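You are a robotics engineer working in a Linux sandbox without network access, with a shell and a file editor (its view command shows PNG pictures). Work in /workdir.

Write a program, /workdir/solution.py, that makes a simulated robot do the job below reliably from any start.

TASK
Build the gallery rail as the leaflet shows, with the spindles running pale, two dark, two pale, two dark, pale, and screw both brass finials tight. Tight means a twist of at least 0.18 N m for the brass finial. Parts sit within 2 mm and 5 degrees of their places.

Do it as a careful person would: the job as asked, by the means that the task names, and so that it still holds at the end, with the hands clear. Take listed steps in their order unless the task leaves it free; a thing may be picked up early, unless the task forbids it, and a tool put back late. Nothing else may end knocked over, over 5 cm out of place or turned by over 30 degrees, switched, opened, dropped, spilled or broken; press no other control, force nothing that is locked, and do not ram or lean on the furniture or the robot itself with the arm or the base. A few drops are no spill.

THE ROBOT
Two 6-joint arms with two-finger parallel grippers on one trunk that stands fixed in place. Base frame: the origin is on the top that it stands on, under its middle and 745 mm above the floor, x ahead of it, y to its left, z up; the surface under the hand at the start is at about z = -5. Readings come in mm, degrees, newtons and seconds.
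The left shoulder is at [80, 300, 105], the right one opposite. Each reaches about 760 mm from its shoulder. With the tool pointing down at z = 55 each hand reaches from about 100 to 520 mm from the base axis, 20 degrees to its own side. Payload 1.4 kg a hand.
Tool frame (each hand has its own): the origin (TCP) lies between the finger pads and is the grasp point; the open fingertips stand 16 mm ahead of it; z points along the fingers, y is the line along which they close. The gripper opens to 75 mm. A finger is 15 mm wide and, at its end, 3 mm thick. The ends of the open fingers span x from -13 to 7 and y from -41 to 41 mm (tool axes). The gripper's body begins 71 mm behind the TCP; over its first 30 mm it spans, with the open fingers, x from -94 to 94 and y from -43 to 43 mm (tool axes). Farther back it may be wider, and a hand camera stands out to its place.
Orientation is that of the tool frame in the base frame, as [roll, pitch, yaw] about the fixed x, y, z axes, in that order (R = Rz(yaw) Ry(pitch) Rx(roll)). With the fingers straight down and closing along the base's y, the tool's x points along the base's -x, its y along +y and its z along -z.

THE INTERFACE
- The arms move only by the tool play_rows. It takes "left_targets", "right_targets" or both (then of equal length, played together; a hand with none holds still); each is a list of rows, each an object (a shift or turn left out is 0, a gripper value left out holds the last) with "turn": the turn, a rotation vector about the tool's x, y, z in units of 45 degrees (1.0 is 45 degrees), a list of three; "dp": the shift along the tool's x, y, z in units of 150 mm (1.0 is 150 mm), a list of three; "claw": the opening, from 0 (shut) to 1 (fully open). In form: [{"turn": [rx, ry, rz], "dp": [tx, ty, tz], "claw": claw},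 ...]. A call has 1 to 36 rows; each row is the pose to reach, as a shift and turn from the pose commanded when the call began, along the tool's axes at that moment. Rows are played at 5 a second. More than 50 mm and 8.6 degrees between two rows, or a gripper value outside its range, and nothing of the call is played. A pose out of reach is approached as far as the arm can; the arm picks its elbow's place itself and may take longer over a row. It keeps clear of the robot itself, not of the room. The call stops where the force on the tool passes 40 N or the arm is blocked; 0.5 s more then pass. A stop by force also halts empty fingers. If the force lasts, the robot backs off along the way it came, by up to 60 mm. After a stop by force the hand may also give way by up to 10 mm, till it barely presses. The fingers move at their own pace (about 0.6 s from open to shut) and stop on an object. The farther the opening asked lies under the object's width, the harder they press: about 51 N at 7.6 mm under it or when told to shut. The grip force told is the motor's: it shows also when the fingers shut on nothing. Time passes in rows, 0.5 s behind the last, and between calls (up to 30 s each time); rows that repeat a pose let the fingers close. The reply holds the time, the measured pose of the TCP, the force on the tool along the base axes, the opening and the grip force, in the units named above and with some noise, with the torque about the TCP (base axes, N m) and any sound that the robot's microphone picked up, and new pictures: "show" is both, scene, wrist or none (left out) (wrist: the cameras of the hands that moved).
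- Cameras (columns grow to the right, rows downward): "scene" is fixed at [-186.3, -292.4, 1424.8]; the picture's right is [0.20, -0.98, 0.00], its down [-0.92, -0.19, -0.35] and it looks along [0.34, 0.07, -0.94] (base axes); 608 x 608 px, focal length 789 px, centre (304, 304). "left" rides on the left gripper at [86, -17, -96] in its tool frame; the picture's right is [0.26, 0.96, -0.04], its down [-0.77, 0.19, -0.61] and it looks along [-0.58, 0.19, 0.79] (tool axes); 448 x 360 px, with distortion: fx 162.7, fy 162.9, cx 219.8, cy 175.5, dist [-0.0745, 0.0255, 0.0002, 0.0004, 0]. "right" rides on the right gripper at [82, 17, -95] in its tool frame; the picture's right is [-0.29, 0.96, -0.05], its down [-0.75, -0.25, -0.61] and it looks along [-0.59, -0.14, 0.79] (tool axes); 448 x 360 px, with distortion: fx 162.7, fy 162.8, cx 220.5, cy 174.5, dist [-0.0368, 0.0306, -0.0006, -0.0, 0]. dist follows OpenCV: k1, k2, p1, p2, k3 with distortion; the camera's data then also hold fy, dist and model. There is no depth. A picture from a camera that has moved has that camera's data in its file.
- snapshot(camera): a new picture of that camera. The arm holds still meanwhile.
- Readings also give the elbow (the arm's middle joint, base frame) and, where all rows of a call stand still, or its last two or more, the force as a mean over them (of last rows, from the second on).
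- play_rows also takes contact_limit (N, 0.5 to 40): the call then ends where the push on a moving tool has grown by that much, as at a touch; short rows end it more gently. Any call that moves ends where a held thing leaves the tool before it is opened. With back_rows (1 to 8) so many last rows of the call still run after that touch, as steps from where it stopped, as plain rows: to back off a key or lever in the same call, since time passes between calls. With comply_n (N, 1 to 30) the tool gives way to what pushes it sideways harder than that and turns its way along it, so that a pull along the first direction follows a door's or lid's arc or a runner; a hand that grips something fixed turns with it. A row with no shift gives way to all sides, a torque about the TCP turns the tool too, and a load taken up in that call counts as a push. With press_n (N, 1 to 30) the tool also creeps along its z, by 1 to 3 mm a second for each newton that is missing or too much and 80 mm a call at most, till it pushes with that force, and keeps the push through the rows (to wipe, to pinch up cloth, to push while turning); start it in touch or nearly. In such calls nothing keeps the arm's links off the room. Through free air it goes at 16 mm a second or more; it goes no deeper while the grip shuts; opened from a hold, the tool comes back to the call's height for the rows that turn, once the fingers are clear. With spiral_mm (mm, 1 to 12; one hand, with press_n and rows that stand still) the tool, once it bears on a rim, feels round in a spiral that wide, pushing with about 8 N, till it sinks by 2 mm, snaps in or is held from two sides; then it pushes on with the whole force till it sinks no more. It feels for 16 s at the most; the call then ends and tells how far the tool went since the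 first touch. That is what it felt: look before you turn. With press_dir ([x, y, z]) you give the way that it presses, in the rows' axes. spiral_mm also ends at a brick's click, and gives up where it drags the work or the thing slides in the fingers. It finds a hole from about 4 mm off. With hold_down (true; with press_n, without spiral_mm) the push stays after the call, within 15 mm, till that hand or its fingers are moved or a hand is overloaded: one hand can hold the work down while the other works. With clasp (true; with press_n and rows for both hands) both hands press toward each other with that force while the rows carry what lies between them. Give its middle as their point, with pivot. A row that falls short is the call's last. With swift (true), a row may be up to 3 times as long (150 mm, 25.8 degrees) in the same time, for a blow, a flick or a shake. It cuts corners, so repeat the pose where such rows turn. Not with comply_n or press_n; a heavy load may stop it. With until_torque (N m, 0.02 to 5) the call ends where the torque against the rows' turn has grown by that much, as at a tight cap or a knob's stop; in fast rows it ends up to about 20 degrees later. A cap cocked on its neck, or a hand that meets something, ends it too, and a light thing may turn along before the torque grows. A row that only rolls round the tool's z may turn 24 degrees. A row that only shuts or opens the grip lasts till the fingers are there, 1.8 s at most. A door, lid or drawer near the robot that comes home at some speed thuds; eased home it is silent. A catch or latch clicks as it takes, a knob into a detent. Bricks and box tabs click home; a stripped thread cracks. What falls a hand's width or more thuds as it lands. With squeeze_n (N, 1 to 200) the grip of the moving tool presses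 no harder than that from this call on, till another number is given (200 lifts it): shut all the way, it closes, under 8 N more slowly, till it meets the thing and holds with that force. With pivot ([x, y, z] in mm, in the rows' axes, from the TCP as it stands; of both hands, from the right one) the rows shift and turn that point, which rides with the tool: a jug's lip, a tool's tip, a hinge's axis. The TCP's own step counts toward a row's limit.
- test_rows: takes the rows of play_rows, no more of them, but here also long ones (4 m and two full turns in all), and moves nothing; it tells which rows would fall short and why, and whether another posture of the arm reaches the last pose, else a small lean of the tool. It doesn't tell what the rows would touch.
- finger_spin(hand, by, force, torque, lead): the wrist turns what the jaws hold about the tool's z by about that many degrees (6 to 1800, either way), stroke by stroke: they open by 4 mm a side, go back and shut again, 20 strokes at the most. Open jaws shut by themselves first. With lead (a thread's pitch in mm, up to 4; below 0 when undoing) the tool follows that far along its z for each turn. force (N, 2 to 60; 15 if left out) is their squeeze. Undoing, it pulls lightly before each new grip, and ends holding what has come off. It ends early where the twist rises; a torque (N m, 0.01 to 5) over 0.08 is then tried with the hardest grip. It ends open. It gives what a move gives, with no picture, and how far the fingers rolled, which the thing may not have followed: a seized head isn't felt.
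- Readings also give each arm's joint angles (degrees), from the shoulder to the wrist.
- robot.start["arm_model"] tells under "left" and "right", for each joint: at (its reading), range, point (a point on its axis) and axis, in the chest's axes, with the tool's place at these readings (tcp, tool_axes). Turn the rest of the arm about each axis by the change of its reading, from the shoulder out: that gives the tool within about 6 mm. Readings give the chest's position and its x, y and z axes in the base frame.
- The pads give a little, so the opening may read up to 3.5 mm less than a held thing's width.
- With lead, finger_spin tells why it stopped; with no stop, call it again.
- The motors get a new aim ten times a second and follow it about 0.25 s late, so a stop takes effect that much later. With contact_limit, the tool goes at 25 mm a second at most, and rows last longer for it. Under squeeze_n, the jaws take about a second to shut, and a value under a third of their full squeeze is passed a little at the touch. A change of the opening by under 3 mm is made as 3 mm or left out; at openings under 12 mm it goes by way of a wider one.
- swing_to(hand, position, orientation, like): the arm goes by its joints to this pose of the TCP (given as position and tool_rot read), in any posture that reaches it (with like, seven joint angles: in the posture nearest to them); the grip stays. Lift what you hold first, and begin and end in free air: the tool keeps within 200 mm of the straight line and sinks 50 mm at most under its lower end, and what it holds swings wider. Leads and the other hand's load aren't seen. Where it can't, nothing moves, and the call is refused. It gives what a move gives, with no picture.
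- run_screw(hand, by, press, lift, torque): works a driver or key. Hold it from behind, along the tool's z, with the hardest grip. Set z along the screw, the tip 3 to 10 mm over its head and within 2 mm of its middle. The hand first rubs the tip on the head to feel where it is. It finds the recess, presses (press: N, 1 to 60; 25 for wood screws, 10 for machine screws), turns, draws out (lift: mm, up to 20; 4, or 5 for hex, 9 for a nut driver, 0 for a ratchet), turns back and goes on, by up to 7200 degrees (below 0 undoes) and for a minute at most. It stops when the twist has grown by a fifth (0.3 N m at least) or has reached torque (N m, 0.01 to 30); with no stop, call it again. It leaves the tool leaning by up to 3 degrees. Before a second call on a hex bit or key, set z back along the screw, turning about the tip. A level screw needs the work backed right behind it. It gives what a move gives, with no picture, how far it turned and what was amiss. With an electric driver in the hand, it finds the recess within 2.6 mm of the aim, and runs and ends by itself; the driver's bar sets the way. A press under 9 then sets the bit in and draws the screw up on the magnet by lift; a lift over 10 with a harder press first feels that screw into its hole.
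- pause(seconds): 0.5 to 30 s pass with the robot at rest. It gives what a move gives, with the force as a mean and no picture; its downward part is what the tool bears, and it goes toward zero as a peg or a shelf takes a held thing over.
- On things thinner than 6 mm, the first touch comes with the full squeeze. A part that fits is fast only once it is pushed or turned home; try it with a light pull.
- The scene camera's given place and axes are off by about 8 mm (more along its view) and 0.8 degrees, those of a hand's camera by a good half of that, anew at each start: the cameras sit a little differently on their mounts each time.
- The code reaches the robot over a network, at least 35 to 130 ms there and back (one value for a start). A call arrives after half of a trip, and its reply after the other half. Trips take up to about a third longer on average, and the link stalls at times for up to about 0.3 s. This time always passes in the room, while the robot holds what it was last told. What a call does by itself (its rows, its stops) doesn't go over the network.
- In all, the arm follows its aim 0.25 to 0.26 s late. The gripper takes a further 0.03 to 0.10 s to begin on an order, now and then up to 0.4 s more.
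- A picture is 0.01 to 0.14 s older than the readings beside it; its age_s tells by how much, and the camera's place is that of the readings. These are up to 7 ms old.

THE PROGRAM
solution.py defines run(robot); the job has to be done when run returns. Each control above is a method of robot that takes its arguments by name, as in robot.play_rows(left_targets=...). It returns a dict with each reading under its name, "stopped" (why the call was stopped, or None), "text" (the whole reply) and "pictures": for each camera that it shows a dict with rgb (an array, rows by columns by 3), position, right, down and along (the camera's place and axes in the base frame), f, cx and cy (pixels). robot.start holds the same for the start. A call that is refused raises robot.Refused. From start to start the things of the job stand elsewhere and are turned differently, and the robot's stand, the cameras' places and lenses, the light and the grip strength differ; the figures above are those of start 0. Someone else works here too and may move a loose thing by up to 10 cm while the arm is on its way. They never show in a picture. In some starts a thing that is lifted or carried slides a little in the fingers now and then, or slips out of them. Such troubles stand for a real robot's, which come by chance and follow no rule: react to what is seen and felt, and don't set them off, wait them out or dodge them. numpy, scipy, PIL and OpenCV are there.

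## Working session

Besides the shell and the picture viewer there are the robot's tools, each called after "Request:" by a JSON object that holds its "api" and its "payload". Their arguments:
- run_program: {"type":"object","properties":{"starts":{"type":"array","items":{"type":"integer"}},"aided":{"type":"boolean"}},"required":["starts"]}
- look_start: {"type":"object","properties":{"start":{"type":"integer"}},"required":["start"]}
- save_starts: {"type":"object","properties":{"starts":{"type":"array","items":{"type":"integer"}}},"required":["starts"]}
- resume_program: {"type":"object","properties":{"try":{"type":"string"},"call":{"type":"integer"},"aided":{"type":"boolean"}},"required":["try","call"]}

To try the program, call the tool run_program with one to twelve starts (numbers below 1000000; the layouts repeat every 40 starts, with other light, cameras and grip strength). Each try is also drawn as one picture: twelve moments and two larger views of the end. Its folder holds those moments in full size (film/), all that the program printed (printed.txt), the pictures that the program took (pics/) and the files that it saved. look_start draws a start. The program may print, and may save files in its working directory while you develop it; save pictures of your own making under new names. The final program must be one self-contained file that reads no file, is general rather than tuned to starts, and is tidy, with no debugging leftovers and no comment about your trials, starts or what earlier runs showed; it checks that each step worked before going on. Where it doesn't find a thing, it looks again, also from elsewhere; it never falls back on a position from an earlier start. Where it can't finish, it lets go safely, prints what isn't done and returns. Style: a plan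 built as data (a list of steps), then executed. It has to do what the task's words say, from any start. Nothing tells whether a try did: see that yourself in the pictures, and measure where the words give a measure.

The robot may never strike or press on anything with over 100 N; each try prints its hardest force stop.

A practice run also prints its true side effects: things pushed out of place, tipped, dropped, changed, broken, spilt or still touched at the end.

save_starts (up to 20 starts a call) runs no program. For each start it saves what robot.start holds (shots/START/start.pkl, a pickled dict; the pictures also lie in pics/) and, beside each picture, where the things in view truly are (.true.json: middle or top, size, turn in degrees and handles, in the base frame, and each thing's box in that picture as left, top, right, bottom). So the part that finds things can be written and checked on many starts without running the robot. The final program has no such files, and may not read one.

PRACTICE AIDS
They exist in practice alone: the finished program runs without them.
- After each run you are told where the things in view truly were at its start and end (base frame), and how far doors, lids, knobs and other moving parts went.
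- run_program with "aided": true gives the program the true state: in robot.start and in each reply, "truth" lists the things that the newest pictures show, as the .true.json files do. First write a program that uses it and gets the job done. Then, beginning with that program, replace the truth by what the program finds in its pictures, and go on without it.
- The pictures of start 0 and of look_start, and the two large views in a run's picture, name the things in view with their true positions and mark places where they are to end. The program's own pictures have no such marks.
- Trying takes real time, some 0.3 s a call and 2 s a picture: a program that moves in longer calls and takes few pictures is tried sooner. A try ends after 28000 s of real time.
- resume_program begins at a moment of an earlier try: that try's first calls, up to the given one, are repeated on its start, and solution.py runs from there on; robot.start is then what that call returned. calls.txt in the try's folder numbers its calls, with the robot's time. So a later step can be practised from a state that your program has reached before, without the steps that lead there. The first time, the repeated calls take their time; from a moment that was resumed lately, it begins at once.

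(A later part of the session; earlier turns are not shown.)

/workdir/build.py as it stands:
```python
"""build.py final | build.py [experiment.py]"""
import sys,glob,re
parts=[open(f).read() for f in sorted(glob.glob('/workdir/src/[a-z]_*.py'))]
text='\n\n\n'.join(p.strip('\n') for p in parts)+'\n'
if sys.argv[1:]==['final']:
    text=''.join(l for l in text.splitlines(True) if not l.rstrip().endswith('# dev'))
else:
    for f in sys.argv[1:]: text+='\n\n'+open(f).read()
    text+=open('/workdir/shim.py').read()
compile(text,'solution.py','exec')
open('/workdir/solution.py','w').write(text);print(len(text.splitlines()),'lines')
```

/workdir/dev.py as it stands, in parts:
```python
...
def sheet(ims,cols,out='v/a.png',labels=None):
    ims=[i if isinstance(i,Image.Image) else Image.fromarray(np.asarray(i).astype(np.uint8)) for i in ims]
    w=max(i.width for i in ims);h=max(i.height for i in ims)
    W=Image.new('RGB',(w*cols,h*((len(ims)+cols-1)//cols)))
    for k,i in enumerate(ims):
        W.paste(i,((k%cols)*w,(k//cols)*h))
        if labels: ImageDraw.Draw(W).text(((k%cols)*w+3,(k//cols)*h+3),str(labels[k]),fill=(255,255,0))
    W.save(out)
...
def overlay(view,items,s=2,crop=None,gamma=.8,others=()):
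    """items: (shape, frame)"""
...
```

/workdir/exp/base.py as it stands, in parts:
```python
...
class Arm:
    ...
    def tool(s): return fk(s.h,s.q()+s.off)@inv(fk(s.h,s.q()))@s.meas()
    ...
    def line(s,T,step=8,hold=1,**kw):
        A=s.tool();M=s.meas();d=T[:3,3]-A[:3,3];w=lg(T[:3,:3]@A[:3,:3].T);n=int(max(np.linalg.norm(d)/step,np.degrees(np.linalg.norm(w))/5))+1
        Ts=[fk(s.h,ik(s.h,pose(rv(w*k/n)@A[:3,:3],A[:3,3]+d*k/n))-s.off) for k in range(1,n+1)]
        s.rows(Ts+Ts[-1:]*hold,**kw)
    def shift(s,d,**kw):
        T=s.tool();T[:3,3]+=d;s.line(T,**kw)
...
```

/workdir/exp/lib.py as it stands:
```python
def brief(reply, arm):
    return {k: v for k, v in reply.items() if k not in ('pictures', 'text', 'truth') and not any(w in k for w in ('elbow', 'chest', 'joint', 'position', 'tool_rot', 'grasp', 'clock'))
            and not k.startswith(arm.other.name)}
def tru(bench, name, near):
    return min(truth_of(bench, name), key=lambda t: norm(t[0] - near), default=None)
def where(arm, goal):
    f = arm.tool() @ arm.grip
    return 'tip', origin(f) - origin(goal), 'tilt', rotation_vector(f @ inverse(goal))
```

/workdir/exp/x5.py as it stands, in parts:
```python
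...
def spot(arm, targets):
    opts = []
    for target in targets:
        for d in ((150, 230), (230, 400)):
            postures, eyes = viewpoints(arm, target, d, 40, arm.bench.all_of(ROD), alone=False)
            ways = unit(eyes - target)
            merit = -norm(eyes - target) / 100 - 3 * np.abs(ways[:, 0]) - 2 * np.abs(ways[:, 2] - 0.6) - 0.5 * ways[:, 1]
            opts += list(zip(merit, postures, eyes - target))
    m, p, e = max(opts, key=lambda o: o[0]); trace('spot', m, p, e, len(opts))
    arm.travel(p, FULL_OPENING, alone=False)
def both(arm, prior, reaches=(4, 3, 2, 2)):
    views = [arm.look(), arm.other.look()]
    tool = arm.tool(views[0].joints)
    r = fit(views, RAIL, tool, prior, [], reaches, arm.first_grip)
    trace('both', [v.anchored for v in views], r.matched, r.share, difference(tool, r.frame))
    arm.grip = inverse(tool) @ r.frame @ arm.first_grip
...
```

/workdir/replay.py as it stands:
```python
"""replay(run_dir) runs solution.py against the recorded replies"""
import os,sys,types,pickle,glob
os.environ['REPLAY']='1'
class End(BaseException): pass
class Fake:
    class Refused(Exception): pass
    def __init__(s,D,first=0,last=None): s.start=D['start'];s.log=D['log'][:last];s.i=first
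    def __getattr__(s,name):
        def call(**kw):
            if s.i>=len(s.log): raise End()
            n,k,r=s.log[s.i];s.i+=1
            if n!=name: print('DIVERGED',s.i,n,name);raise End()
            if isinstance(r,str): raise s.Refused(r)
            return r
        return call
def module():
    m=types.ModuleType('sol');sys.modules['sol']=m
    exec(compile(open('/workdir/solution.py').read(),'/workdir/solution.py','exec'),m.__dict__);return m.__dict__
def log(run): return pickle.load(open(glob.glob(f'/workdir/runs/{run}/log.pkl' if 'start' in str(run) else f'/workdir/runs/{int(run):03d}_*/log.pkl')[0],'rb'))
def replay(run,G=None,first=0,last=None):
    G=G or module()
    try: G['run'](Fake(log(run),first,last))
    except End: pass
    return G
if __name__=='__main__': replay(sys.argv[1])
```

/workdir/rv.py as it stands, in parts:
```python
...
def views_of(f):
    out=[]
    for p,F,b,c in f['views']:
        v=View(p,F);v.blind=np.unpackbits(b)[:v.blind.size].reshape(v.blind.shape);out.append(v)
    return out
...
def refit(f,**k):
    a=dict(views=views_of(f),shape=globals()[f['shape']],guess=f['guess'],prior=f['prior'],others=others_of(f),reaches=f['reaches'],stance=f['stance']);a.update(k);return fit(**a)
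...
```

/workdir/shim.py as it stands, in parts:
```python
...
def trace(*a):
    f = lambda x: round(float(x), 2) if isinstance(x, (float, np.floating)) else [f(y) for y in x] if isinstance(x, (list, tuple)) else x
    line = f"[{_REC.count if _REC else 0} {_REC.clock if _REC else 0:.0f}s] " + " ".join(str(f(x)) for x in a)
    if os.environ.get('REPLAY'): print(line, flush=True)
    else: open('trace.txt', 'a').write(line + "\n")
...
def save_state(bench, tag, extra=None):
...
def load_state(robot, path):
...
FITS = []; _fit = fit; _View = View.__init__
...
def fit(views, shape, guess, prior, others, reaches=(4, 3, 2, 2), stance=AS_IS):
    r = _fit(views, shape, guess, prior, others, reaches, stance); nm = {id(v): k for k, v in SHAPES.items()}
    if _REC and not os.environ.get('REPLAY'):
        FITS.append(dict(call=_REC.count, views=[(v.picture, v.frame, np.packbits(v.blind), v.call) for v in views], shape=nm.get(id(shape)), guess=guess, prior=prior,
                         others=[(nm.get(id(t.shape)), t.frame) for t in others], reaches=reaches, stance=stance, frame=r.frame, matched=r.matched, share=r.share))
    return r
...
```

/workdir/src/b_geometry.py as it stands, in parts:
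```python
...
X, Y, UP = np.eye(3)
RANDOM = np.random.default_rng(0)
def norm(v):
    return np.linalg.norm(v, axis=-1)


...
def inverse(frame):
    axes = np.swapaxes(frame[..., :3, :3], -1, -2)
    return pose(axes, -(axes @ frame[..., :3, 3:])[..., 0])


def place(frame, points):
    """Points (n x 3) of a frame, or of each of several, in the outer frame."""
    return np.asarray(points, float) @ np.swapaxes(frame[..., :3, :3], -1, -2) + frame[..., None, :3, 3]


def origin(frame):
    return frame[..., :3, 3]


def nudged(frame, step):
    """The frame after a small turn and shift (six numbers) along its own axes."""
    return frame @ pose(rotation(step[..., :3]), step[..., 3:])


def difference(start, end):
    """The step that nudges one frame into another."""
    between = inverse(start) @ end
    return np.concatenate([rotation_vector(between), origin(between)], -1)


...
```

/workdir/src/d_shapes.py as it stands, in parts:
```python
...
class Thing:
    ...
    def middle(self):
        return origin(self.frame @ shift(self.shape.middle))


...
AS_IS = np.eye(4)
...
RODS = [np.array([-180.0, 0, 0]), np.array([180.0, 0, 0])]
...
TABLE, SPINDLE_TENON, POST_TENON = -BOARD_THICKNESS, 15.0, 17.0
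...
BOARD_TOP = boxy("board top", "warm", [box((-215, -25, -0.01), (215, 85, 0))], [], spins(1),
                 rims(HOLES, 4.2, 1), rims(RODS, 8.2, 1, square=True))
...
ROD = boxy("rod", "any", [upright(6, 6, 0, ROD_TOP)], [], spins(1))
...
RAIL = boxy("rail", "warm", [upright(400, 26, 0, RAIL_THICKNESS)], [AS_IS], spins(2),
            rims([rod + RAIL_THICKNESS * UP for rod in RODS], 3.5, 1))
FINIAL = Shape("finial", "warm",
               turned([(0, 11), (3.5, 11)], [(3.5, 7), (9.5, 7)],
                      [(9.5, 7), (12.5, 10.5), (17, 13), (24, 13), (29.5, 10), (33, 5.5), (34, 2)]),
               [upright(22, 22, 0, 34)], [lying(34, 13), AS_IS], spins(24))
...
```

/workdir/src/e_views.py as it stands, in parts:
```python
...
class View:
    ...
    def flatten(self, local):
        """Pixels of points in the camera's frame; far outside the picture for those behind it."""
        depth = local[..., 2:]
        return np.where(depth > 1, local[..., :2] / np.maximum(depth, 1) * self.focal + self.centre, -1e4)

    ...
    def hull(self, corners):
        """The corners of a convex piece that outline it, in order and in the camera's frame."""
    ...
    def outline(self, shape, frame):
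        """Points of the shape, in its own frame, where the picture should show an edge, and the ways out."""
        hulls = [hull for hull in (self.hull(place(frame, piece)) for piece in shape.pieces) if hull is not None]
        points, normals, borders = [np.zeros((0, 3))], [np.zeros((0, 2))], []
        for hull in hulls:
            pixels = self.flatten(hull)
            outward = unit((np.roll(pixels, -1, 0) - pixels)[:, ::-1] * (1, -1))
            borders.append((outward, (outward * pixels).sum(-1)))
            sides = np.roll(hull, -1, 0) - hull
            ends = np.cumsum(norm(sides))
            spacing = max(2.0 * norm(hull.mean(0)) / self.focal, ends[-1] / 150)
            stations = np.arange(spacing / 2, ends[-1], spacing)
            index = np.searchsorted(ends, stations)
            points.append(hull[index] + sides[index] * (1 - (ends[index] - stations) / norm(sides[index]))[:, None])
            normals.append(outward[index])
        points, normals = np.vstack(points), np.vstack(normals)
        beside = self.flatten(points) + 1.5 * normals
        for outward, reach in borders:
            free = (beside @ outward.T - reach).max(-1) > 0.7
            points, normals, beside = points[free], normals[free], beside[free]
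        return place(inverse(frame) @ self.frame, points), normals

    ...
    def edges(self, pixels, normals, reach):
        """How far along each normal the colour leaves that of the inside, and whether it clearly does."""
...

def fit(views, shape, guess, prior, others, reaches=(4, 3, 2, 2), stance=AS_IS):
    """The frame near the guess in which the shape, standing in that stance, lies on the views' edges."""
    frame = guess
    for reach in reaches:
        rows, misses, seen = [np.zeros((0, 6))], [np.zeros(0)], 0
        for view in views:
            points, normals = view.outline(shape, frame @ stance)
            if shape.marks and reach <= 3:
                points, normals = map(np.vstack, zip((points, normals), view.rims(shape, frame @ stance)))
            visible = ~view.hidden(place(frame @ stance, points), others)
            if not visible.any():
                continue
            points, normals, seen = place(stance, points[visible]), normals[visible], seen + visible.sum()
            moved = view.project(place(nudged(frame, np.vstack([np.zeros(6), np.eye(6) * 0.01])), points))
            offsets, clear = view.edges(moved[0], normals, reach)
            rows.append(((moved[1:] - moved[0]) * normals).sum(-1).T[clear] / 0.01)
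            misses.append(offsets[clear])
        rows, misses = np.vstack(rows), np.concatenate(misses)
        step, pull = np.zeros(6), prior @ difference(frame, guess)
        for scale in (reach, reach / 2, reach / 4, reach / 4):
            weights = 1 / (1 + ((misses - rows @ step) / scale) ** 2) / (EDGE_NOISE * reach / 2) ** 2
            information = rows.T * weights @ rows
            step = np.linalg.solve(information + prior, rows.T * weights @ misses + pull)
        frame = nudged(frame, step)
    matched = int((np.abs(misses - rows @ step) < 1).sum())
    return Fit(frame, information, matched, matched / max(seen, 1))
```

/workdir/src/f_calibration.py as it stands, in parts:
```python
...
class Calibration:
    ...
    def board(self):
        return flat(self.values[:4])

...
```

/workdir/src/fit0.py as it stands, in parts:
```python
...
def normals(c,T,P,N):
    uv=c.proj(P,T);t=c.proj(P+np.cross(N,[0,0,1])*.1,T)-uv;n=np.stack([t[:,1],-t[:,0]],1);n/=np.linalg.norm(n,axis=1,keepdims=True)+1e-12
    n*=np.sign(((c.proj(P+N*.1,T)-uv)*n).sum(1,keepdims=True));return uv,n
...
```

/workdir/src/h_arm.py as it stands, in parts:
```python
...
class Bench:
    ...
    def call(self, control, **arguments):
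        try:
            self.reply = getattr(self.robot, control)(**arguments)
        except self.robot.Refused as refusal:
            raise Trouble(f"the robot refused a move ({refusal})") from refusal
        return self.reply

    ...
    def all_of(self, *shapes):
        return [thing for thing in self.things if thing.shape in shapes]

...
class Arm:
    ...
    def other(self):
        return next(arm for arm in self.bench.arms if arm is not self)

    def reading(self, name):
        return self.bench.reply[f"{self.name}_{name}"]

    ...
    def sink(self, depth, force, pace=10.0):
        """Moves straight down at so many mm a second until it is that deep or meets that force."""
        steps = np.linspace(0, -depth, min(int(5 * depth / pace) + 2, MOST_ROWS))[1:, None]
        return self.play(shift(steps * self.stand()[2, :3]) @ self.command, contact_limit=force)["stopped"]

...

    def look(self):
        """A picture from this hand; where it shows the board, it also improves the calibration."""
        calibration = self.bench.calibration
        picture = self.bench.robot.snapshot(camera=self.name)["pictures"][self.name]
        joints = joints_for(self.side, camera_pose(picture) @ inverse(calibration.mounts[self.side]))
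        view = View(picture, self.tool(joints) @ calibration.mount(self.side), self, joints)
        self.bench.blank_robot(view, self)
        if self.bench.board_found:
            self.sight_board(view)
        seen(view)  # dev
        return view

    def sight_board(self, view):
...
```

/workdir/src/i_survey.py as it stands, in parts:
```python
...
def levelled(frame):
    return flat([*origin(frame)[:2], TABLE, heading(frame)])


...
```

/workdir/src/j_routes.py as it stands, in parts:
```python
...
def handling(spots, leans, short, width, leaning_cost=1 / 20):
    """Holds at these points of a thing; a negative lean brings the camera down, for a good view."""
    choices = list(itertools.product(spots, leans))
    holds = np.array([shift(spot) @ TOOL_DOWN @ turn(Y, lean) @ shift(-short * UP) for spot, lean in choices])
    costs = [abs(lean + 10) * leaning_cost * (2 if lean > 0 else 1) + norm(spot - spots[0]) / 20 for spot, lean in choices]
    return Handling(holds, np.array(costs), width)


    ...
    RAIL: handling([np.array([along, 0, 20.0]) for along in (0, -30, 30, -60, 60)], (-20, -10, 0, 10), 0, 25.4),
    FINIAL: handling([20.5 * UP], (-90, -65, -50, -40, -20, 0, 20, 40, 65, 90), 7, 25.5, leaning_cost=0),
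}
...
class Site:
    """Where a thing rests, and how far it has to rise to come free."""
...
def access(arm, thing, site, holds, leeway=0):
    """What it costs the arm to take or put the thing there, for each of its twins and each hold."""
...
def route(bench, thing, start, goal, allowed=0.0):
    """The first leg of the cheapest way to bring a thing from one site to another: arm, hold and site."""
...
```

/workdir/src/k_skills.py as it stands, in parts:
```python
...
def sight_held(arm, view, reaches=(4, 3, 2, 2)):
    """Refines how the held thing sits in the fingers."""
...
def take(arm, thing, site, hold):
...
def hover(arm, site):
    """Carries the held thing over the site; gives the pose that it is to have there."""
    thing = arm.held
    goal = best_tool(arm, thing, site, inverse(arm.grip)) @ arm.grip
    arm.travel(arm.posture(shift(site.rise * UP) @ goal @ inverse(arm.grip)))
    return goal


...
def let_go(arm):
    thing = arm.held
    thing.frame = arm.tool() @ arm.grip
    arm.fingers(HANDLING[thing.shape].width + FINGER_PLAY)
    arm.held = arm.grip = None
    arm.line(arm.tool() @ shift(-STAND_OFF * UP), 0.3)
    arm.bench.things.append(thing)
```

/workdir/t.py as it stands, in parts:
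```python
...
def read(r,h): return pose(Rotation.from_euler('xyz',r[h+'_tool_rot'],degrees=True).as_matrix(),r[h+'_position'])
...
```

View /workdir/v/a.png

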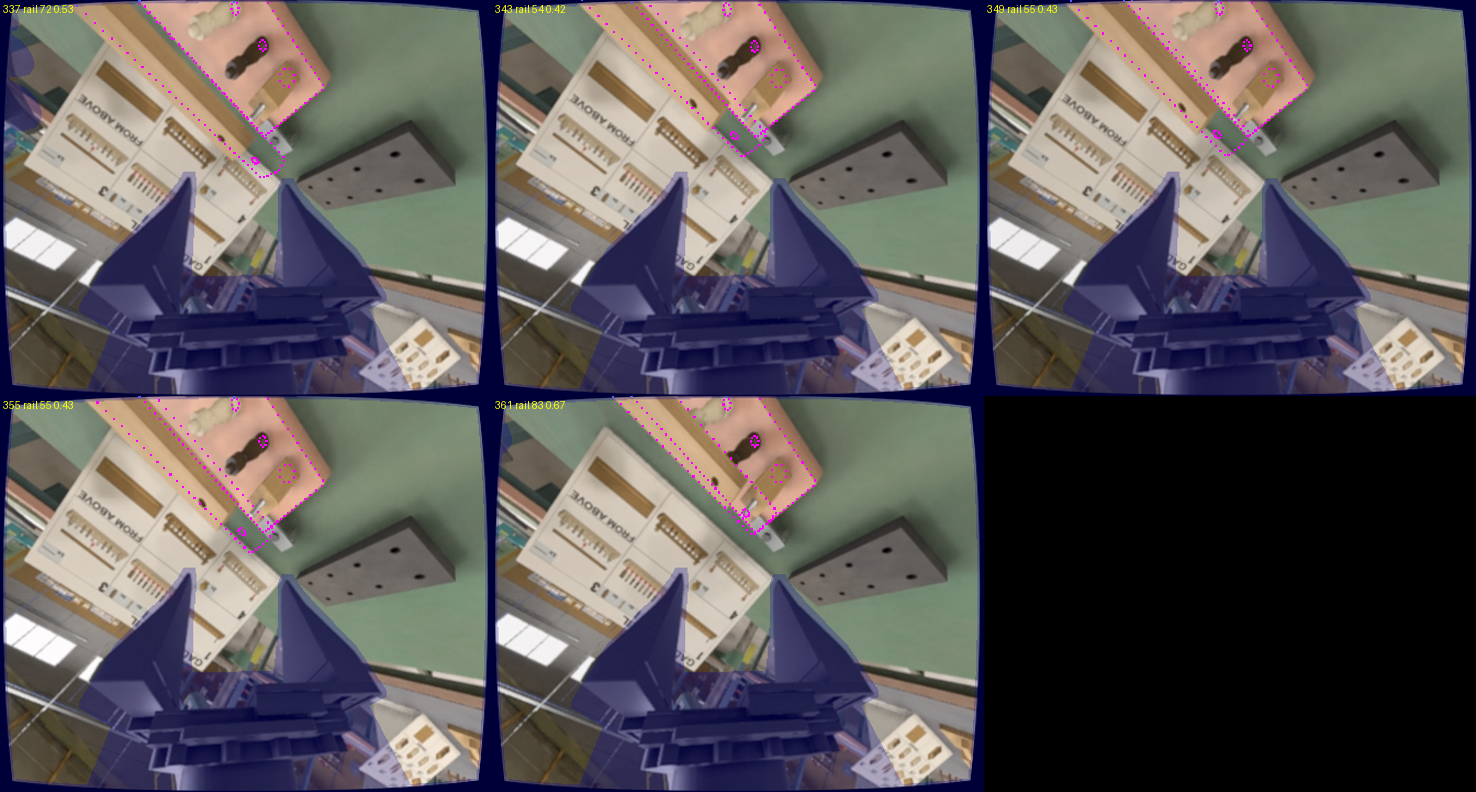

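```bash
cd /workdir && python - <<'EOF'
s=open('src/e_views.py').read()
old=s[s.index("            sides = np.roll(hull, -1, 0) - hull\n"):s.index("        points, normals = np.vstack(points), np.vstack(normals)\n")]
new='''            lengths = np.append(0, np.cumsum(norm(np.roll(hull, -1, 0) - hull)))
            stations = np.linspace(0, lengths[-1], 200 + int(lengths[-1]), endpoint=False)
            rim = np.column_stack([np.interp(stations, lengths[:-1], column, period=lengths[-1]) for column in hull.T])
            walked = np.cumsum(norm(np.diff(np.clip(self.flatten(rim), 0, self.size), axis=0)))
            chosen = np.flatnonzero(np.diff(walked // (2 + walked[-1] / 300), prepend=0))
            points.append(rim[chosen])
            normals.append(outward[np.searchsorted(lengths, stations[chosen], "right") - 1])
'''
s=s.replace(old,new)
s=s.replace('''def fit(views, shape, guess, prior, others, reaches=(4, 3, 2, 2), stance=AS_IS):
    """The frame near the guess in which the shape, standing in that stance, lies on the views' edges."""
    frame = guess
''','''def fit(views, shape, guess, prior, others, reaches=(4, 3, 2, 2), stance=AS_IS, start=np.zeros(6)):
    """The frame near the guess in which the shape, standing in that stance, lies on the views' edges."""
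    frame = nudged(guess, start)
''')
s+='''

def best_fit(views, shape, guess, prior, others, stance=AS_IS, starts=20):
    """The best of several fits that start all over the guess's leeway."""
    steps = RANDOM.multivariate_normal(np.zeros(6), np.linalg.inv(prior), starts) * np.linspace(0, 1.4, starts)[:, None]

    def merit(result):
        step = difference(guess, result.frame)
        return result.matched * (3 - 1 / max(result.share, 0.1)) - step @ prior @ step

    best = max((fit(views, shape, guess, prior, others, (4, 3, 3, 2), stance, step) for step in steps), key=merit)
    return fit(views, shape, guess, prior, others, (3, 2, 2), stance, difference(guess, best.frame))
'''
open('src/e_views.py','w').write(s)
s=open('shim.py').read()
s=s.replace("reaches=(4, 3, 2, 2), stance=AS_IS):\n    r = _fit(views, shape, guess, prior, others, reaches, stance)","reaches=(4, 3, 2, 2), stance=AS_IS, start=np.zeros(6)):\n    r = _fit(views, shape, guess, prior, others, reaches, stance, start)")
s=s.replace("if _REC and not os.environ.get('REPLAY'):\n        FITS","if _REC and not os.environ.get('REPLAY') and reaches != (4, 3, 3, 2):\n        FITS")
open('shim.py','w').write(s)
EOF
cat > t8.py <<'EOF'
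from rv import *
import time
D=replay.log(18);ims=[]
for f in D['fits']:
    if f['shape']=='BOARD_TOP' and f['call']<353:
        r=refit(f);print(f['call'],f['matched'],round(f['share'],2),r.matched,round(r.share,2),difference(AS_IS,r.frame))
f=[f for f in D['fits'] if f['shape']=='RAIL'][0]
for k in range(5):
    t=time.time();r=best_fit(views_of(f),RAIL,f['guess'],f['prior'],[],f['stance']);print(r.matched,r.share,difference(f['guess'],r.frame),place(r.frame@f['stance'],RODS).ravel(),time.time()-t)
sheet([overlay(v,[(RAIL,r.frame@f['stance']),(BOARD_TOP,AS_IS),(ROD,shift(RODS[0]))],1.8) for v in views_of(f)],2)
EOF
python t8.py
```

```text
336 58 1.0 74 1.0 [-0.02 -0.04 -0.01  0.25  0.12 -0.25]
337 50 1.0 66 1.0 [ 0.07 -0.13  0.17  0.14  1.33  0.95]
339 56 1.0 74 1.0 [ 0.05 -0.01 -0.09  0.3   0.36  0.28]
340 25 0.51 33 0.49 [-0.04 -0.01 -0.11  0.66 -0.94 -0.16]
342 57 1.0 74 1.0 [ 0.01 -0.04 -0.03  0.3   0.15 -0.05]
343 25 0.51 36 0.53 [-0.06 -0.06 -0.04  0.6  -0.74  0.08]
345 56 1.0 74 1.0 [-0.02 -0.05 -0.03  0.27 -0.1  -0.08]
346 45 0.92 63 0.95 [-0.18  0.54 -0.53  0.17 -1.46 -4.08]
348 58 1.0 75 1.0 [-0.04 -0.1   0.2  -0.28 -0.83 -0.19]
349 49 1.0 68 1.0 [-0.02  0.11 -0.2   0.62 -1.06 -0.71]
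351 57 1.0 74 1.0 [ 0.02 -0.06 -0.03  0.32  0.09  0.07]
352 45 0.9 58 0.88 [-0.15  0.63 -0.46 -0.67 -0.55 -4.67]
177 0.9365079365079365 [-1.72 -0.4   0.57  8.62  0.02 -4.11] [ 188.51   -1.26  106.41 -171.49    0.44  105.82] 0.1709296703338623
178 0.9417989417989417 [-1.77 -0.4   0.57  8.61  0.02 -4.13] [ 188.5    -1.26  106.43 -171.49    0.42  105.83] 0.16585969924926758
177 0.9365079365079365 [-1.81 -0.43  0.55  8.63  0.02 -4.13] [ 188.51   -1.19  106.35 -171.49    0.31  105.92] 0.1697847843170166
178 0.9417989417989417 [-1.7  -0.41  0.56  8.62  0.02 -4.1 ] [ 188.5    -1.23  106.36 -171.5     0.42  105.84] 0.16651272773742676
177 0.9315789473684211 [-1.8  -0.39  0.58  8.6   0.03 -4.16] [ 188.5    -1.29  106.49 -171.49    0.39  105.84] 0.1645214557647705
```

View /workdir/v/a.png

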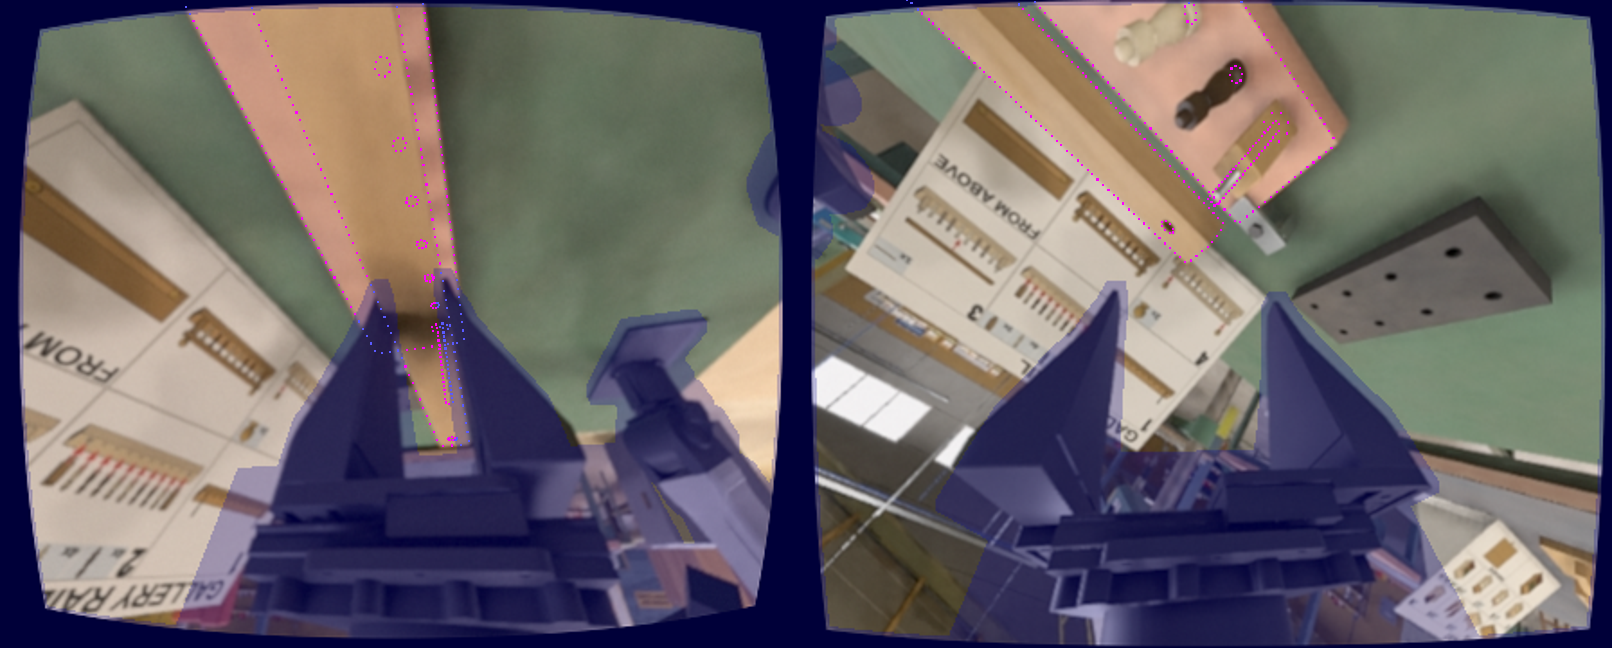

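```bash
cd /workdir && python - <<'EOF'
s=open('src/h_arm.py').read()
s=s.replace("def look(self):","def look(self, moved=True):").replace("        if self.bench.board_found:\n            self.sight_board(view)","        if self.bench.board_found and moved:\n            self.sight_board(view)")
open('src/h_arm.py','w').write(s)
s=open('exp/x5.py').read()
s=s.replace("arm.other.look()]","arm.other.look(False)]").replace("r = fit(views, RAIL, tool, prior, [], reaches, arm.first_grip)","r = best_fit(views, RAIL, tool, prior, [], arm.first_grip)")
s=s.replace("alone=False)\ndef both","alone=False); arm.look()\ndef both")
open('exp/x5.py','w').write(s)
EOF
python build.py exp/lib.py exp/x5.py
```

```text
1616 lines
```

Request:
{"api": "resume_program", "payload": {"try": "016_start9", "call": 334, "aided": true}}

```text
start 9: the program ran to its end; ended at 454 s after 34 calls; force stops 0; side effects: none; picture: runs/019_start9/film.png
truly, at the start (base frame, mm): ash spindle middle [418.0, 261.0, 45.0], turned -145.0 degrees; walnut spindle middle [331.0, 249.0, 45.0], turned -55.0 degrees; walnut spindle middle [288.0, 244.0, 45.0], turned -119.0 degrees; ash spindle middle [368.0, 305.0, 45.0], turned 48.0 degrees; ash spindle middle [281.0, 293.0, 45.0], turned 54.0 degrees; walnut spindle middle [412.0, 310.0, 45.0], turned -163.0 degrees; walnut spindle middle [325.0, 299.0, 45.0], turned -108.0 degrees; ash spindle middle [375.0, 255.0, 45.0], turned -154.0 degrees; gallery post middle [278.0, -424.0, 33.0], turned -60.0 degrees; gallery post middle [432.0, -207.0, 33.0], turned -142.0 degrees; top rail middle [214.0, -57.0, 3.0], turned 88.0 degrees; brass finial middle [295.0, -523.0, 8.0], turned -8.0 degrees; brass finial middle [282.0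, -363.0, 8.0], turned -25.0 degrees; spindle block middle [350.0, 277.0, 7.0], turned -83.0 degrees; post block middle [488.0, -451.0, 7.0], turned -35.0 degrees; gallery rail leaflet middle [605.0, 42.0, 127.0], turned -86.0 degrees
truly, at the end (base frame, mm): ash spindle middle [330.0, 15.0, 49.0], turned -49.0 degrees; walnut spindle middle [331.0, 55.0, 49.0], turned 113.0 degrees; ash spindle middle [330.0, -145.0, 49.0], turned 121.0 degrees; gallery post middle [329.0, -265.0, 44.0], turned 1.0 degrees; gallery post middle [331.0, 95.0, 44.0], turned -1.0 degrees; top rail middle [330.0, -85.0, 91.0], turned 90.0 degrees; brass finial middle [295.0, -523.0, 8.0], turned -8.0 degrees; brass finial middle [282.0, -363.0, 8.0], turned -25.0 degrees; spindle block middle [350.0, 277.0, 7.0], turned -83.0 degrees; gallery rail leaflet middle [605.0, 42.0, 127.0], turned -86.0 degrees; post block middle [488.0, -451.0, 7.0], turned -35.0 degrees
```

```bash
cd /workdir && grep -v "t board" runs/019_start9/trace.txt | cut -c1-200 | head -50
```

```text
[334 0s] spot -1.56 [ 27.   -19.74 117.17  43.98  91.6   62.96] [   4.12 -113.65  114.41] 122
[338 433s] both [np.True_, False] 179 0.95 [-2.21 -0.46  0.6   8.78 -0.05 -3.98]
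[341 434s] both [np.True_, False] 160 0.87 [ 1.02 -0.35 -0.32  0.11 -0.29  0.7 ]
[341 434s] aim ends [-0.51  1.74 30.37 -0.5  -0.1  32.48] roll 0.42 [array([-3.01,  2.1 , 96.43]), 1, 90.0]
[344 436s] both [np.True_, False] 152 0.84 [-0.67 -0.1  -0.   -0.13 -0.16 -0.29]
[344 436s] aim ends [ 0.35 -0.92 33.54  0.36 -0.8  31.73] roll -1.57 [array([-2.  ,  1.11, 96.43]), 1, 90.0]
[347 437s] both [np.True_, False] 157 0.86 [ 1.06 -0.31 -0.29 -0.06 -0.4   0.9 ]
[347 437s] aim ends [-0.67  0.93 29.16 -0.67 -0.31 29.55] roll 1.29 [array([-3.  ,  2.08, 94.44]), 2, 90.0]
[350 438s] both [np.True_, False] 160 0.88 [ 0.89 -0.32 -0.35 -0.18 -0.29  0.8 ]
[350 438s] aim ends [-0.42 -0.37 33.05 -0.41 -2.24 33.11] roll 0.32 [array([-2.97,  0.09, 98.44]), 2, 90.0]
[353 440s] both [np.True_, False] 155 0.86 [-0.54  0.02  0.01 -0.26 -0.01 -0.08]
[353 440s] aim ends [-0.26 -1.88 34.43 -0.25 -1.89 31.72] roll -1.36 [array([-2.97,  0.09, 97.45]), 1, 90.0]
[356 441s] both [np.True_, False] 155 0.85 [ 0.81 -0.34 -0.29 -0.31 -0.34  1.02]
[356 441s] aim ends [-0.81  1.21 27.96 -0.8   1.05 30.38] roll 0.85 [array([-2.99,  2.08, 94.46]), 2, 90.0]
[359 444s] both [np.True_, False] 149 0.85 [ 0.54 -0.37 -0.3  -0.09 -0.42  1.48]
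[359 444s] SUNK None [[0.7, -0.3, -1.0], [0.0, 0.02, 0.04]] ends [ 0.22  0.76 11.66  0.23  0.36 14.28] roll 0.47 [array([-1.96,  1.09, 78.49]), 2, 90.0]
[362 448s] both [np.True_, False] 133 0.79 [ 1.08 -0.04 -0.38 -0.05 -0.22  0.93]
[362 448s] PUSHED None [[0.7, 2.1, 6.7], [-0.02, 0.17, 0.04]] ends [ 0.01  1.22 -1.57  0.03  0.66  2.25] roll 1.78 [array([-1.96,  1.08, 65.52]), 3, 90.0]
[365 450s] both [np.True_, False] 127 0.76 [ 1.27  0.53 -0.3   0.27 -0.26  0.75]
[365 450s] PUSHED None [[-0.1, 0.9, 11.1], [-0.03, 0.18, 0.06]] ends [-0.04  1.36 -0.95 -0.02  1.    2.23] roll 2.78 [array([-1.97,  1.08, 66.55]), 3, 90.0]
[365 450s] state rail pushed
[368 454s] released [array([-1.97,  1.08, 65.55]), 0, 90.0]
[368 454s] state rail
[368 454s] real 42 cpu 3
```

```bash
cd /workdir && cat > exp/x6.py <<'EOF'
def run(robot):
    bench, _ = load_state(robot, '/workdir/runs/019_start9/state_368.pkl')
    thing = min(bench.all_of(FINIAL), key=lambda t: t.frame[0, 3])
    start, site = Site(thing.frame, 25), Site(shift(RODS[1] + 80 * UP), 25)
    allowed = np.where(np.arange(11) == 5, 0, np.inf)
    for leg in range(3):
        arm, hold, to = route(bench, thing, start, site, allowed)
        take(arm, thing, start, hold)
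        goal = hover(arm, to)
        sight_held(arm, arm.look())
        if to is site: break
        arm.line(shift(6 * UP) @ goal @ inverse(arm.grip), 0.25)
        sight_held(arm, arm.look())
        trace('aim', *where(arm, goal), tru(bench, 'finial', origin(goal)))
        stopped = arm.sink(14, 6)
        force = arm.reading('contact_force')
        sight_held(arm, arm.look())
        trace('SUNK', stopped and stopped[:20], force, *where(arm, goal), tru(bench, 'finial', origin(goal)))
        let_go(arm); thing.frame = levelled(thing.frame)
        arm.look()
        trace('released', origin(thing.frame), tru(bench, 'finial', origin(goal)))
        start = Site(thing.frame)
    target = shift(12 * UP) @ goal
    for _ in range(4):
        arm.line(target @ inverse(arm.grip), 0.25)
        sight_held(arm, arm.look())
        trace('aim', *where(arm, goal), tru(bench, 'finial', origin(goal)))
        if norm((origin(arm.tool() @ arm.grip) - origin(goal))[:2]) < 0.7: break
    save_state(bench, 'over rod', (goal, arm.name))
    stopped = arm.sink(14, 6)
    force = arm.reading('contact_force')
    sight_held(arm, arm.look())
    trace('SUNK', stopped and stopped[:20], force, *where(arm, goal), tru(bench, 'finial', origin(goal)))
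    save_state(bench, 'on rod', (goal, arm.name))
    for k in range(4):
        r = bench.call('finger_spin', hand=arm.name, by=360 if k == 0 else 1800, lead=1.0, torque=0.3)
        trace(r['text'])
        trace(brief(r, arm))
        arm.look()
        trace('SPUN', *where(arm, goal), tru(bench, 'finial', origin(goal)))
EOF
python build.py exp/lib.py exp/x6.py
```

```text
1608 lines
```

Request:
{"api": "resume_program", "payload": {"try": "019_start9", "call": 368, "aided": true}}

```text
start 9: the program ran to its end; ended at 454 s after 0 calls; force stops 0; side effects: none; picture: runs/020_start9/film.png
truly, at the start (base frame, mm): ash spindle middle [418.0, 261.0, 45.0], turned -145.0 degrees; walnut spindle middle [331.0, 249.0, 45.0], turned -55.0 degrees; walnut spindle middle [288.0, 244.0, 45.0], turned -119.0 degrees; ash spindle middle [368.0, 305.0, 45.0], turned 48.0 degrees; ash spindle middle [281.0, 293.0, 45.0], turned 54.0 degrees; walnut spindle middle [412.0, 310.0, 45.0], turned -163.0 degrees; walnut spindle middle [325.0, 299.0, 45.0], turned -108.0 degrees; ash spindle middle [375.0, 255.0, 45.0], turned -154.0 degrees; gallery post middle [278.0, -424.0, 33.0], turned -60.0 degrees; gallery post middle [432.0, -207.0, 33.0], turned -142.0 degrees; top rail middle [214.0, -57.0, 3.0], turned 88.0 degrees; brass finial middle [295.0, -523.0, 8.0], turned -8.0 degrees; brass finial middle [282.0, -363.0, 8.0], turned -25.0 degrees; spindle block middle [350.0, 277.0, 7.0], turned -83.0 degrees; post block middle [488.0, -451.0, 7.0], turned -35.0 degrees; gallery rail leaflet middle [605.0, 42.0, 127.0], turned -86.0 degrees
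truly, at the end (base frame, mm): ash spindle middle [330.0, -145.0, 49.0], turned 121.0 degrees; gallery post middle [329.0, -265.0, 44.0], turned 1.0 degrees; gallery post middle [331.0, 95.0, 44.0], turned -1.0 degrees; top rail middle [330.0, -85.0, 91.0], turned 90.0 degrees; brass finial middle [295.0, -523.0, 8.0], turned -8.0 degrees; brass finial middle [282.0, -363.0, 8.0], turned -25.0 degrees; spindle block middle [350.0, 277.0, 7.0], turned -83.0 degrees; gallery rail leaflet middle [605.0, 42.0, 127.0], turned -86.0 degrees; post block middle [488.0, -451.0, 7.0], turned -35.0 degrees
CRASH ValueError('operands could not be broadcast together with shapes (2,10) (11,) ')
```

```bash
cd /workdir && grep -v "t board" runs/020_start9/trace.txt | cut -c1-900 | head -70
```

```text
[368 0s] Traceback (most recent call last):
  File "solution.py", line 1604, in run
    try: _run(_REC)
         ~~~~^^^^^^
  File "solution.py", line 1508, in run
    arm, hold, to = route(bench, thing, start, site, allowed)
                    ~~~~~^^^^^^^^^^^^^^^^^^^^^^^^^^^^^^^^^^^^
  File "solution.py", line 1380, in route
    here, there = options(bench, thing, start) + costs, options(bench, thing, goal) + costs + allowed
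                                                        ~~~~~~~~~~~~~~~~~~~~~~~~~~~~~~~~~~~~^~~~~~~~~
ValueError: operands could not be broadcast together with shapes (2,10) (11,) 

[368 0s] real 26 cpu 0
```

```bash
cd /workdir && sed -i 's/np.arange(11)/np.arange(10)/' exp/x6.py && python build.py exp/lib.py exp/x6.py && cat > t9.py <<'EOF'
from dev import *
import replay,types,sys
G=replay.module();globals().update({k:v for k,v in G.items() if k!='__name__'})
class R:
    start=None
    class Refused(Exception): pass
    def __getattr__(s,n):
        def f(**k): print('first call',n);raise SystemExit
        return f
run(R())
EOF
python t9.py
```

```text
1608 lines
[368 0s] Traceback (most recent call last):
  File "/workdir/solution.py", line 1604, in run
    try: _run(_REC)
         ~~~~^^^^^^
  File "/workdir/solution.py", line 1508, in run
    arm, hold, to = route(bench, thing, start, site, allowed)
                    ~~~~~^^^^^^^^^^^^^^^^^^^^^^^^^^^^^^^^^^^^
  File "/workdir/solution.py", line 1391, in route
    raise Trouble(f"no arm can bring the {thing.shape.name} to its place")
sol.Trouble: no arm can bring the finial to its place

CRASH Trouble('no arm can bring the finial to its place')
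[368 0s] real 3 cpu 4
```

Request:
{"api": "resume_program", "payload": {"try": "019_start9", "call": 368, "aided": true}}

```text
start 9: the program ran to its end; ended at 454 s after 0 calls; force stops 0; side effects: none; picture: runs/021_start9/film.png
truly, at the start (base frame, mm): ash spindle middle [418.0, 261.0, 45.0], turned -145.0 degrees; walnut spindle middle [331.0, 249.0, 45.0], turned -55.0 degrees; walnut spindle middle [288.0, 244.0, 45.0], turned -119.0 degrees; ash spindle middle [368.0, 305.0, 45.0], turned 48.0 degrees; ash spindle middle [281.0, 293.0, 45.0], turned 54.0 degrees; walnut spindle middle [412.0, 310.0, 45.0], turned -163.0 degrees; walnut spindle middle [325.0, 299.0, 45.0], turned -108.0 degrees; ash spindle middle [375.0, 255.0, 45.0], turned -154.0 degrees; gallery post middle [278.0, -424.0, 33.0], turned -60.0 degrees; gallery post middle [432.0, -207.0, 33.0], turned -142.0 degrees; top rail middle [214.0, -57.0, 3.0], turned 88.0 degrees; brass finial middle [295.0, -523.0, 8.0], turned -8.0 degrees; brass finial middle [282.0, -363.0, 8.0], turned -25.0 degrees; spindle block middle [350.0, 277.0, 7.0], turned -83.0 degrees; post block middle [488.0, -451.0, 7.0], turned -35.0 degrees; gallery rail leaflet middle [605.0, 42.0, 127.0], turned -86.0 degrees
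truly, at the end (base frame, mm): ash spindle middle [330.0, 15.0, 49.0], turned -49.0 degrees; walnut spindle middle [331.0, 55.0, 49.0], turned 113.0 degrees; ash spindle middle [330.0, -145.0, 49.0], turned 121.0 degrees; gallery post middle [329.0, -265.0, 44.0], turned 1.0 degrees; gallery post middle [331.0, 95.0, 44.0], turned -1.0 degrees; top rail middle [330.0, -85.0, 91.0], turned 90.0 degrees; brass finial middle [295.0, -523.0, 8.0], turned -8.0 degrees; brass finial middle [282.0, -363.0, 8.0], turned -25.0 degrees; spindle block middle [350.0, 277.0, 7.0], turned -83.0 degrees; gallery rail leaflet middle [605.0, 42.0, 127.0], turned -86.0 degrees; post block middle [488.0, -451.0, 7.0], turned -35.0 degrees
CRASH Trouble('no arm can bring the finial to its place')
```

```bash
cd /workdir && grep -v "t board" runs/021_start9/trace.txt | cut -c1-900 | head -70
```

```text
[368 0s] Traceback (most recent call last):
  File "solution.py", line 1604, in run
    try: _run(_REC)
         ~~~~^^^^^^
  File "solution.py", line 1508, in run
    arm, hold, to = route(bench, thing, start, site, allowed)
                    ~~~~~^^^^^^^^^^^^^^^^^^^^^^^^^^^^^^^^^^^^
  File "solution.py", line 1391, in route
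    raise Trouble(f"no arm can bring the {thing.shape.name} to its place")
<run_path>.Trouble: no arm can bring the finial to its place

[368 0s] real 3 cpu 3
```

```bash
cd /workdir && cat > exp/x6.py <<'EOF'
def run(robot):
    bench, _ = load_state(robot, '/workdir/runs/019_start9/state_368.pkl')
    thing = min(bench.all_of(FINIAL), key=lambda t: t.frame[0, 3])
    start, site = Site(thing.frame, 25), Site(shift(RODS[1] + 85 * UP), 25)
    arm, hold, to = route(bench, thing, start, site)
    if to is not site: return
    take(arm, thing, start, hold)
    goal = hover(arm, to)
    sight_held(arm, arm.look())
    target = shift(7 * UP) @ goal
    for _ in range(4):
        arm.line(target @ inverse(arm.grip), 0.25)
        sight_held(arm, arm.look())
        trace('aim', *where(arm, goal), tru(bench, 'finial', origin(goal)))
        if norm((origin(arm.tool() @ arm.grip) - origin(goal))[:2]) < 0.7: break
    save_state(bench, 'over rod', (goal, arm.name))
    stopped = arm.sink(18, 8)
    force = arm.reading('contact_force')
    sight_held(arm, arm.look())
    trace('SUNK', stopped and stopped[:20], force, *where(arm, goal), tru(bench, 'finial', origin(goal)))
    save_state(bench, 'on rod', (goal, arm.name))
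    let_go(arm); thing.label = 'on'
    arm.look()
    trace('released', origin(thing.frame), tru(bench, 'finial', origin(goal)))
    save_state(bench, 'released', (goal, arm.name))
EOF
python build.py exp/lib.py exp/x6.py; python t9.py
```

```text
1593 lines
[368 0s] route finial 13.52 right 9 [-195.26 -102.74  -15.  ]
[368 0s] real 3 cpu 3
```

```bash
cd /workdir && cat > t10.py <<'EOF'
from dev import *
import replay,types,sys
G=replay.module();globals().update({k:v for k,v in G.items() if k!='__name__'})
G['_REC']=types.SimpleNamespace(count=0,clock=0)
b,_=load_state(types.SimpleNamespace(),'runs/019_start9/state_368.pkl')
L=(-90,-75,-65,-60,-55,-50,-45,-40,-20,0,20,30,35,40,45,50,55,65,90);print(np.array(L,float))
for short in (7,10):
  H=handling([20.5*UP],L,short,25.5).holds
  for t in b.all_of(FINIAL):
    print(place(b.calibration.board(),[t.middle()]),(b.calibration.board()@t.frame)[:3,2])
    print(access(b.arms[1],t,Site(t.frame),H).min(0).round(0))
  print('standing');print(access(b.arms[1],t,Site(shift((195,-120,TABLE))),H).min(0).round(0))
  for r in RODS:
    for a in b.arms: print(a.name[0],r[0],access(a,t,Site(shift(r+85*UP)),H).min(0).round(0))
EOF
python t10.py
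```

```text
[-90. -75. -65. -60. -55. -50. -45. -40. -20.   0.  20.  30.  35.  40.  45.  50.  55.  65.  90.]
[[ 287.69 -525.98   10.45]] [-0.99  0.13  0.  ]
[inf inf inf inf inf inf inf inf inf inf inf inf inf inf  2.  2.  2.  2.  2.]
[[ 278.14 -364.18   10.45]] [-0.89  0.45  0.  ]
[inf inf inf inf inf inf inf inf inf inf inf inf inf inf inf inf inf inf  1.]
standing
[inf inf inf inf inf inf inf inf  2.  1.  1.  1.  1.  1. inf inf inf inf inf]
l -180.0 [inf  1.  1.  1.  1.  1.  1.  1.  1. inf  3.  1.  1.  1.  1.  1.  1.  2. inf]
r -180.0 [inf  1.  0.  1.  1.  1.  1.  1. inf inf inf  3.  2.  1.  2.  3.  3. inf inf]
l 180.0 [inf  1.  1.  1.  1.  1. inf inf inf inf inf inf inf inf inf inf inf inf inf]
r 180.0 [inf  1.  1.  1.  1.  1.  1.  1.  1. inf  2.  2.  1.  1.  1.  1.  1.  2. inf]
[[ 287.69 -525.98   10.45]] [-0.99  0.13  0.  ]
[inf inf inf inf inf inf inf inf inf inf inf inf inf inf  1.  1.  1.  1.  1.]
[[ 278.14 -364.18   10.45]] [-0.89  0.45  0.  ]
[inf inf inf inf inf inf inf inf inf inf inf inf inf inf inf inf inf inf  1.]
standing
[inf inf inf inf inf inf inf inf  1.  1.  1.  1.  1.  1. inf inf inf inf inf]
l -180.0 [inf  1.  0.  0.  1.  1.  1.  1.  0. inf  3.  1.  1.  1.  1.  1.  1.  2. inf]
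r -180.0 [inf  1.  0.  0.  0.  0.  0.  0. inf inf inf  3.  3.  1.  2.  2.  3. inf inf]
l 180.0 [inf  1.  1.  1.  0.  1. inf inf inf inf inf inf inf inf inf inf inf inf inf]
r 180.0 [inf  1.  1.  1.  1.  1.  1.  1.  0. inf  2.  1.  1.  1.  1.  1.  1.  2. inf]
```

```bash
cd /workdir && sed -i 's/(-90, -65, -50, -40, -20, 0, 20, 40, 65, 90), 7/(-90, -72, -60, -20, 0, 20, 45, 55, 90), 7/' src/j_routes.py && sed -i 's/thing = min(bench.all_of(FINIAL)/thing = max(bench.all_of(FINIAL)/' exp/x6.py && python build.py exp/lib.py exp/x6.py; python t9.py
```

```text
1593 lines
[368 0s] route finial 3.13 right 6 direct
first call play_rows
[368 0s] real 0 cpu 1
```

Request:
{"api": "resume_program", "payload": {"try": "019_start9", "call": 368, "aided": true}}

```text
start 9: the program ran to its end; ended at 482 s after 24 calls; force stops 0; side effects: none; picture: runs/022_start9/film.png
truly, at the start (base frame, mm): ash spindle middle [418.0, 261.0, 45.0], turned -145.0 degrees; walnut spindle middle [331.0, 249.0, 45.0], turned -55.0 degrees; walnut spindle middle [288.0, 244.0, 45.0], turned -119.0 degrees; ash spindle middle [368.0, 305.0, 45.0], turned 48.0 degrees; ash spindle middle [281.0, 293.0, 45.0], turned 54.0 degrees; walnut spindle middle [412.0, 310.0, 45.0], turned -163.0 degrees; walnut spindle middle [325.0, 299.0, 45.0], turned -108.0 degrees; ash spindle middle [375.0, 255.0, 45.0], turned -154.0 degrees; gallery post middle [278.0, -424.0, 33.0], turned -60.0 degrees; gallery post middle [432.0, -207.0, 33.0], turned -142.0 degrees; top rail middle [214.0, -57.0, 3.0], turned 88.0 degrees; brass finial middle [295.0, -523.0, 8.0], turned -8.0 degrees; brass finial middle [282.0, -363.0, 8.0], turned -25.0 degrees; spindle block middle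 [350.0, 277.0, 7.0], turned -83.0 degrees; post block middle [488.0, -451.0, 7.0], turned -35.0 degrees; gallery rail leaflet middle [605.0, 42.0, 127.0], turned -86.0 degrees
truly, at the end (base frame, mm): ash spindle middle [330.0, -105.0, 49.0], turned 147.0 degrees; ash spindle middle [330.0, 15.0, 49.0], turned -49.0 degrees; ash spindle middle [330.0, -65.0, 49.0], turned -42.0 degrees; walnut spindle middle [331.0, 55.0, 49.0], turned 113.0 degrees; ash spindle middle [330.0, -145.0, 49.0], turned 121.0 degrees; gallery post middle [329.0, -265.0, 44.0], turned 1.0 degrees; gallery post middle [331.0, 95.0, 44.0], turned -1.0 degrees; top rail middle [330.0, -85.0, 91.0], turned 90.0 degrees; brass finial middle [329.0, -265.0, 122.0], turned -122.0 degrees; brass finial middle [282.0, -363.0, 8.0], turned -25.0 degrees; post block middle [488.0, -451.0, 7.0], turned -35.0 degrees; spindle block middle [350.0, 277.0, 7.0], turned -83.0 degrees
```

```bash
cd /workdir && grep -v "t board" runs/022_start9/trace.txt | cut -c1-200 | head -70; python rv.py 22 368 400 3 60
```

```text
[368 0s] route finial 3.13 right 6 direct
[371 460s] sight finial 21 0.53 [ 0.19 -0.93  1.59]
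[373 462s] sight finial 20 0.43 [-3.3   2.62 -3.6 ]
[375 466s] gripped 25.0 [ 0.23 -0.43  0.13 -0.45 -0.47  0.95]
[377 467s] in hand 11 0.5 [ 0.02 -0.01 -0.21 -0.01  0.76  0.  ]
[379 472s] in hand 20 0.91 [ 0.02  0.12  0.31 -0.91  0.68  1.44]
[381 473s] in hand 13 0.62 [ 0.01 -0.04 -0.03 -0.37  0.96  0.27]
[381 473s] aim tip [ 1.46 -0.18  6.39] tilt [-0.31 -1.07  0.12] [array([177.9 ,   3.09, 102.64]), 2, -122.0]
[383 474s] in hand 13 0.62 [-0.05 -0.02  0.29 -0.13  0.74 -0.38]
[383 474s] aim tip [ 1.72 -0.75  5.99] tilt [-0.43 -0.52 -0.16] [array([177.86,   3.13, 100.67]), 1, -122.0]
[385 475s] in hand 13 0.62 [-0.03  0.01  0.13  0.09  0.72 -0.76]
[385 475s] aim tip [ 1.1  -0.6   5.71] tilt [-0.28 -0.38 -0.07] [array([177.85,   3.13, 100.67]), 1, -122.0]
[387 476s] in hand 11 0.55 [-0.05 -0.05  0.29 -0.49  0.63  0.11]
[387 476s] aim tip [ 0.99 -0.65  4.51] tilt [-0.45 -0.33 -0.2 ] [array([177.83,   3.13, 100.68]), 1, -122.0]
[387 476s] state over rod
[389 478s] in hand 13 0.62 [-0.   -0.07  0.04 -0.62  0.74  0.32]
[389 478s] SUNK stopped in row 7 (ri [-1.5, -0.9, 2.0] tip [ 0.71 -0.57  0.28] tilt [ 0.16 -0.42  0.08] [array([177.84,   3.09,  96.75]), 0, -122.0]
[389 478s] state on rod
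[392 481s] released [180.71  -0.57  85.28] [array([177.89,   3.03,  96.77]), 0, -122.0]
[392 481s] state released
[392 481s] real 21 cpu 1
```

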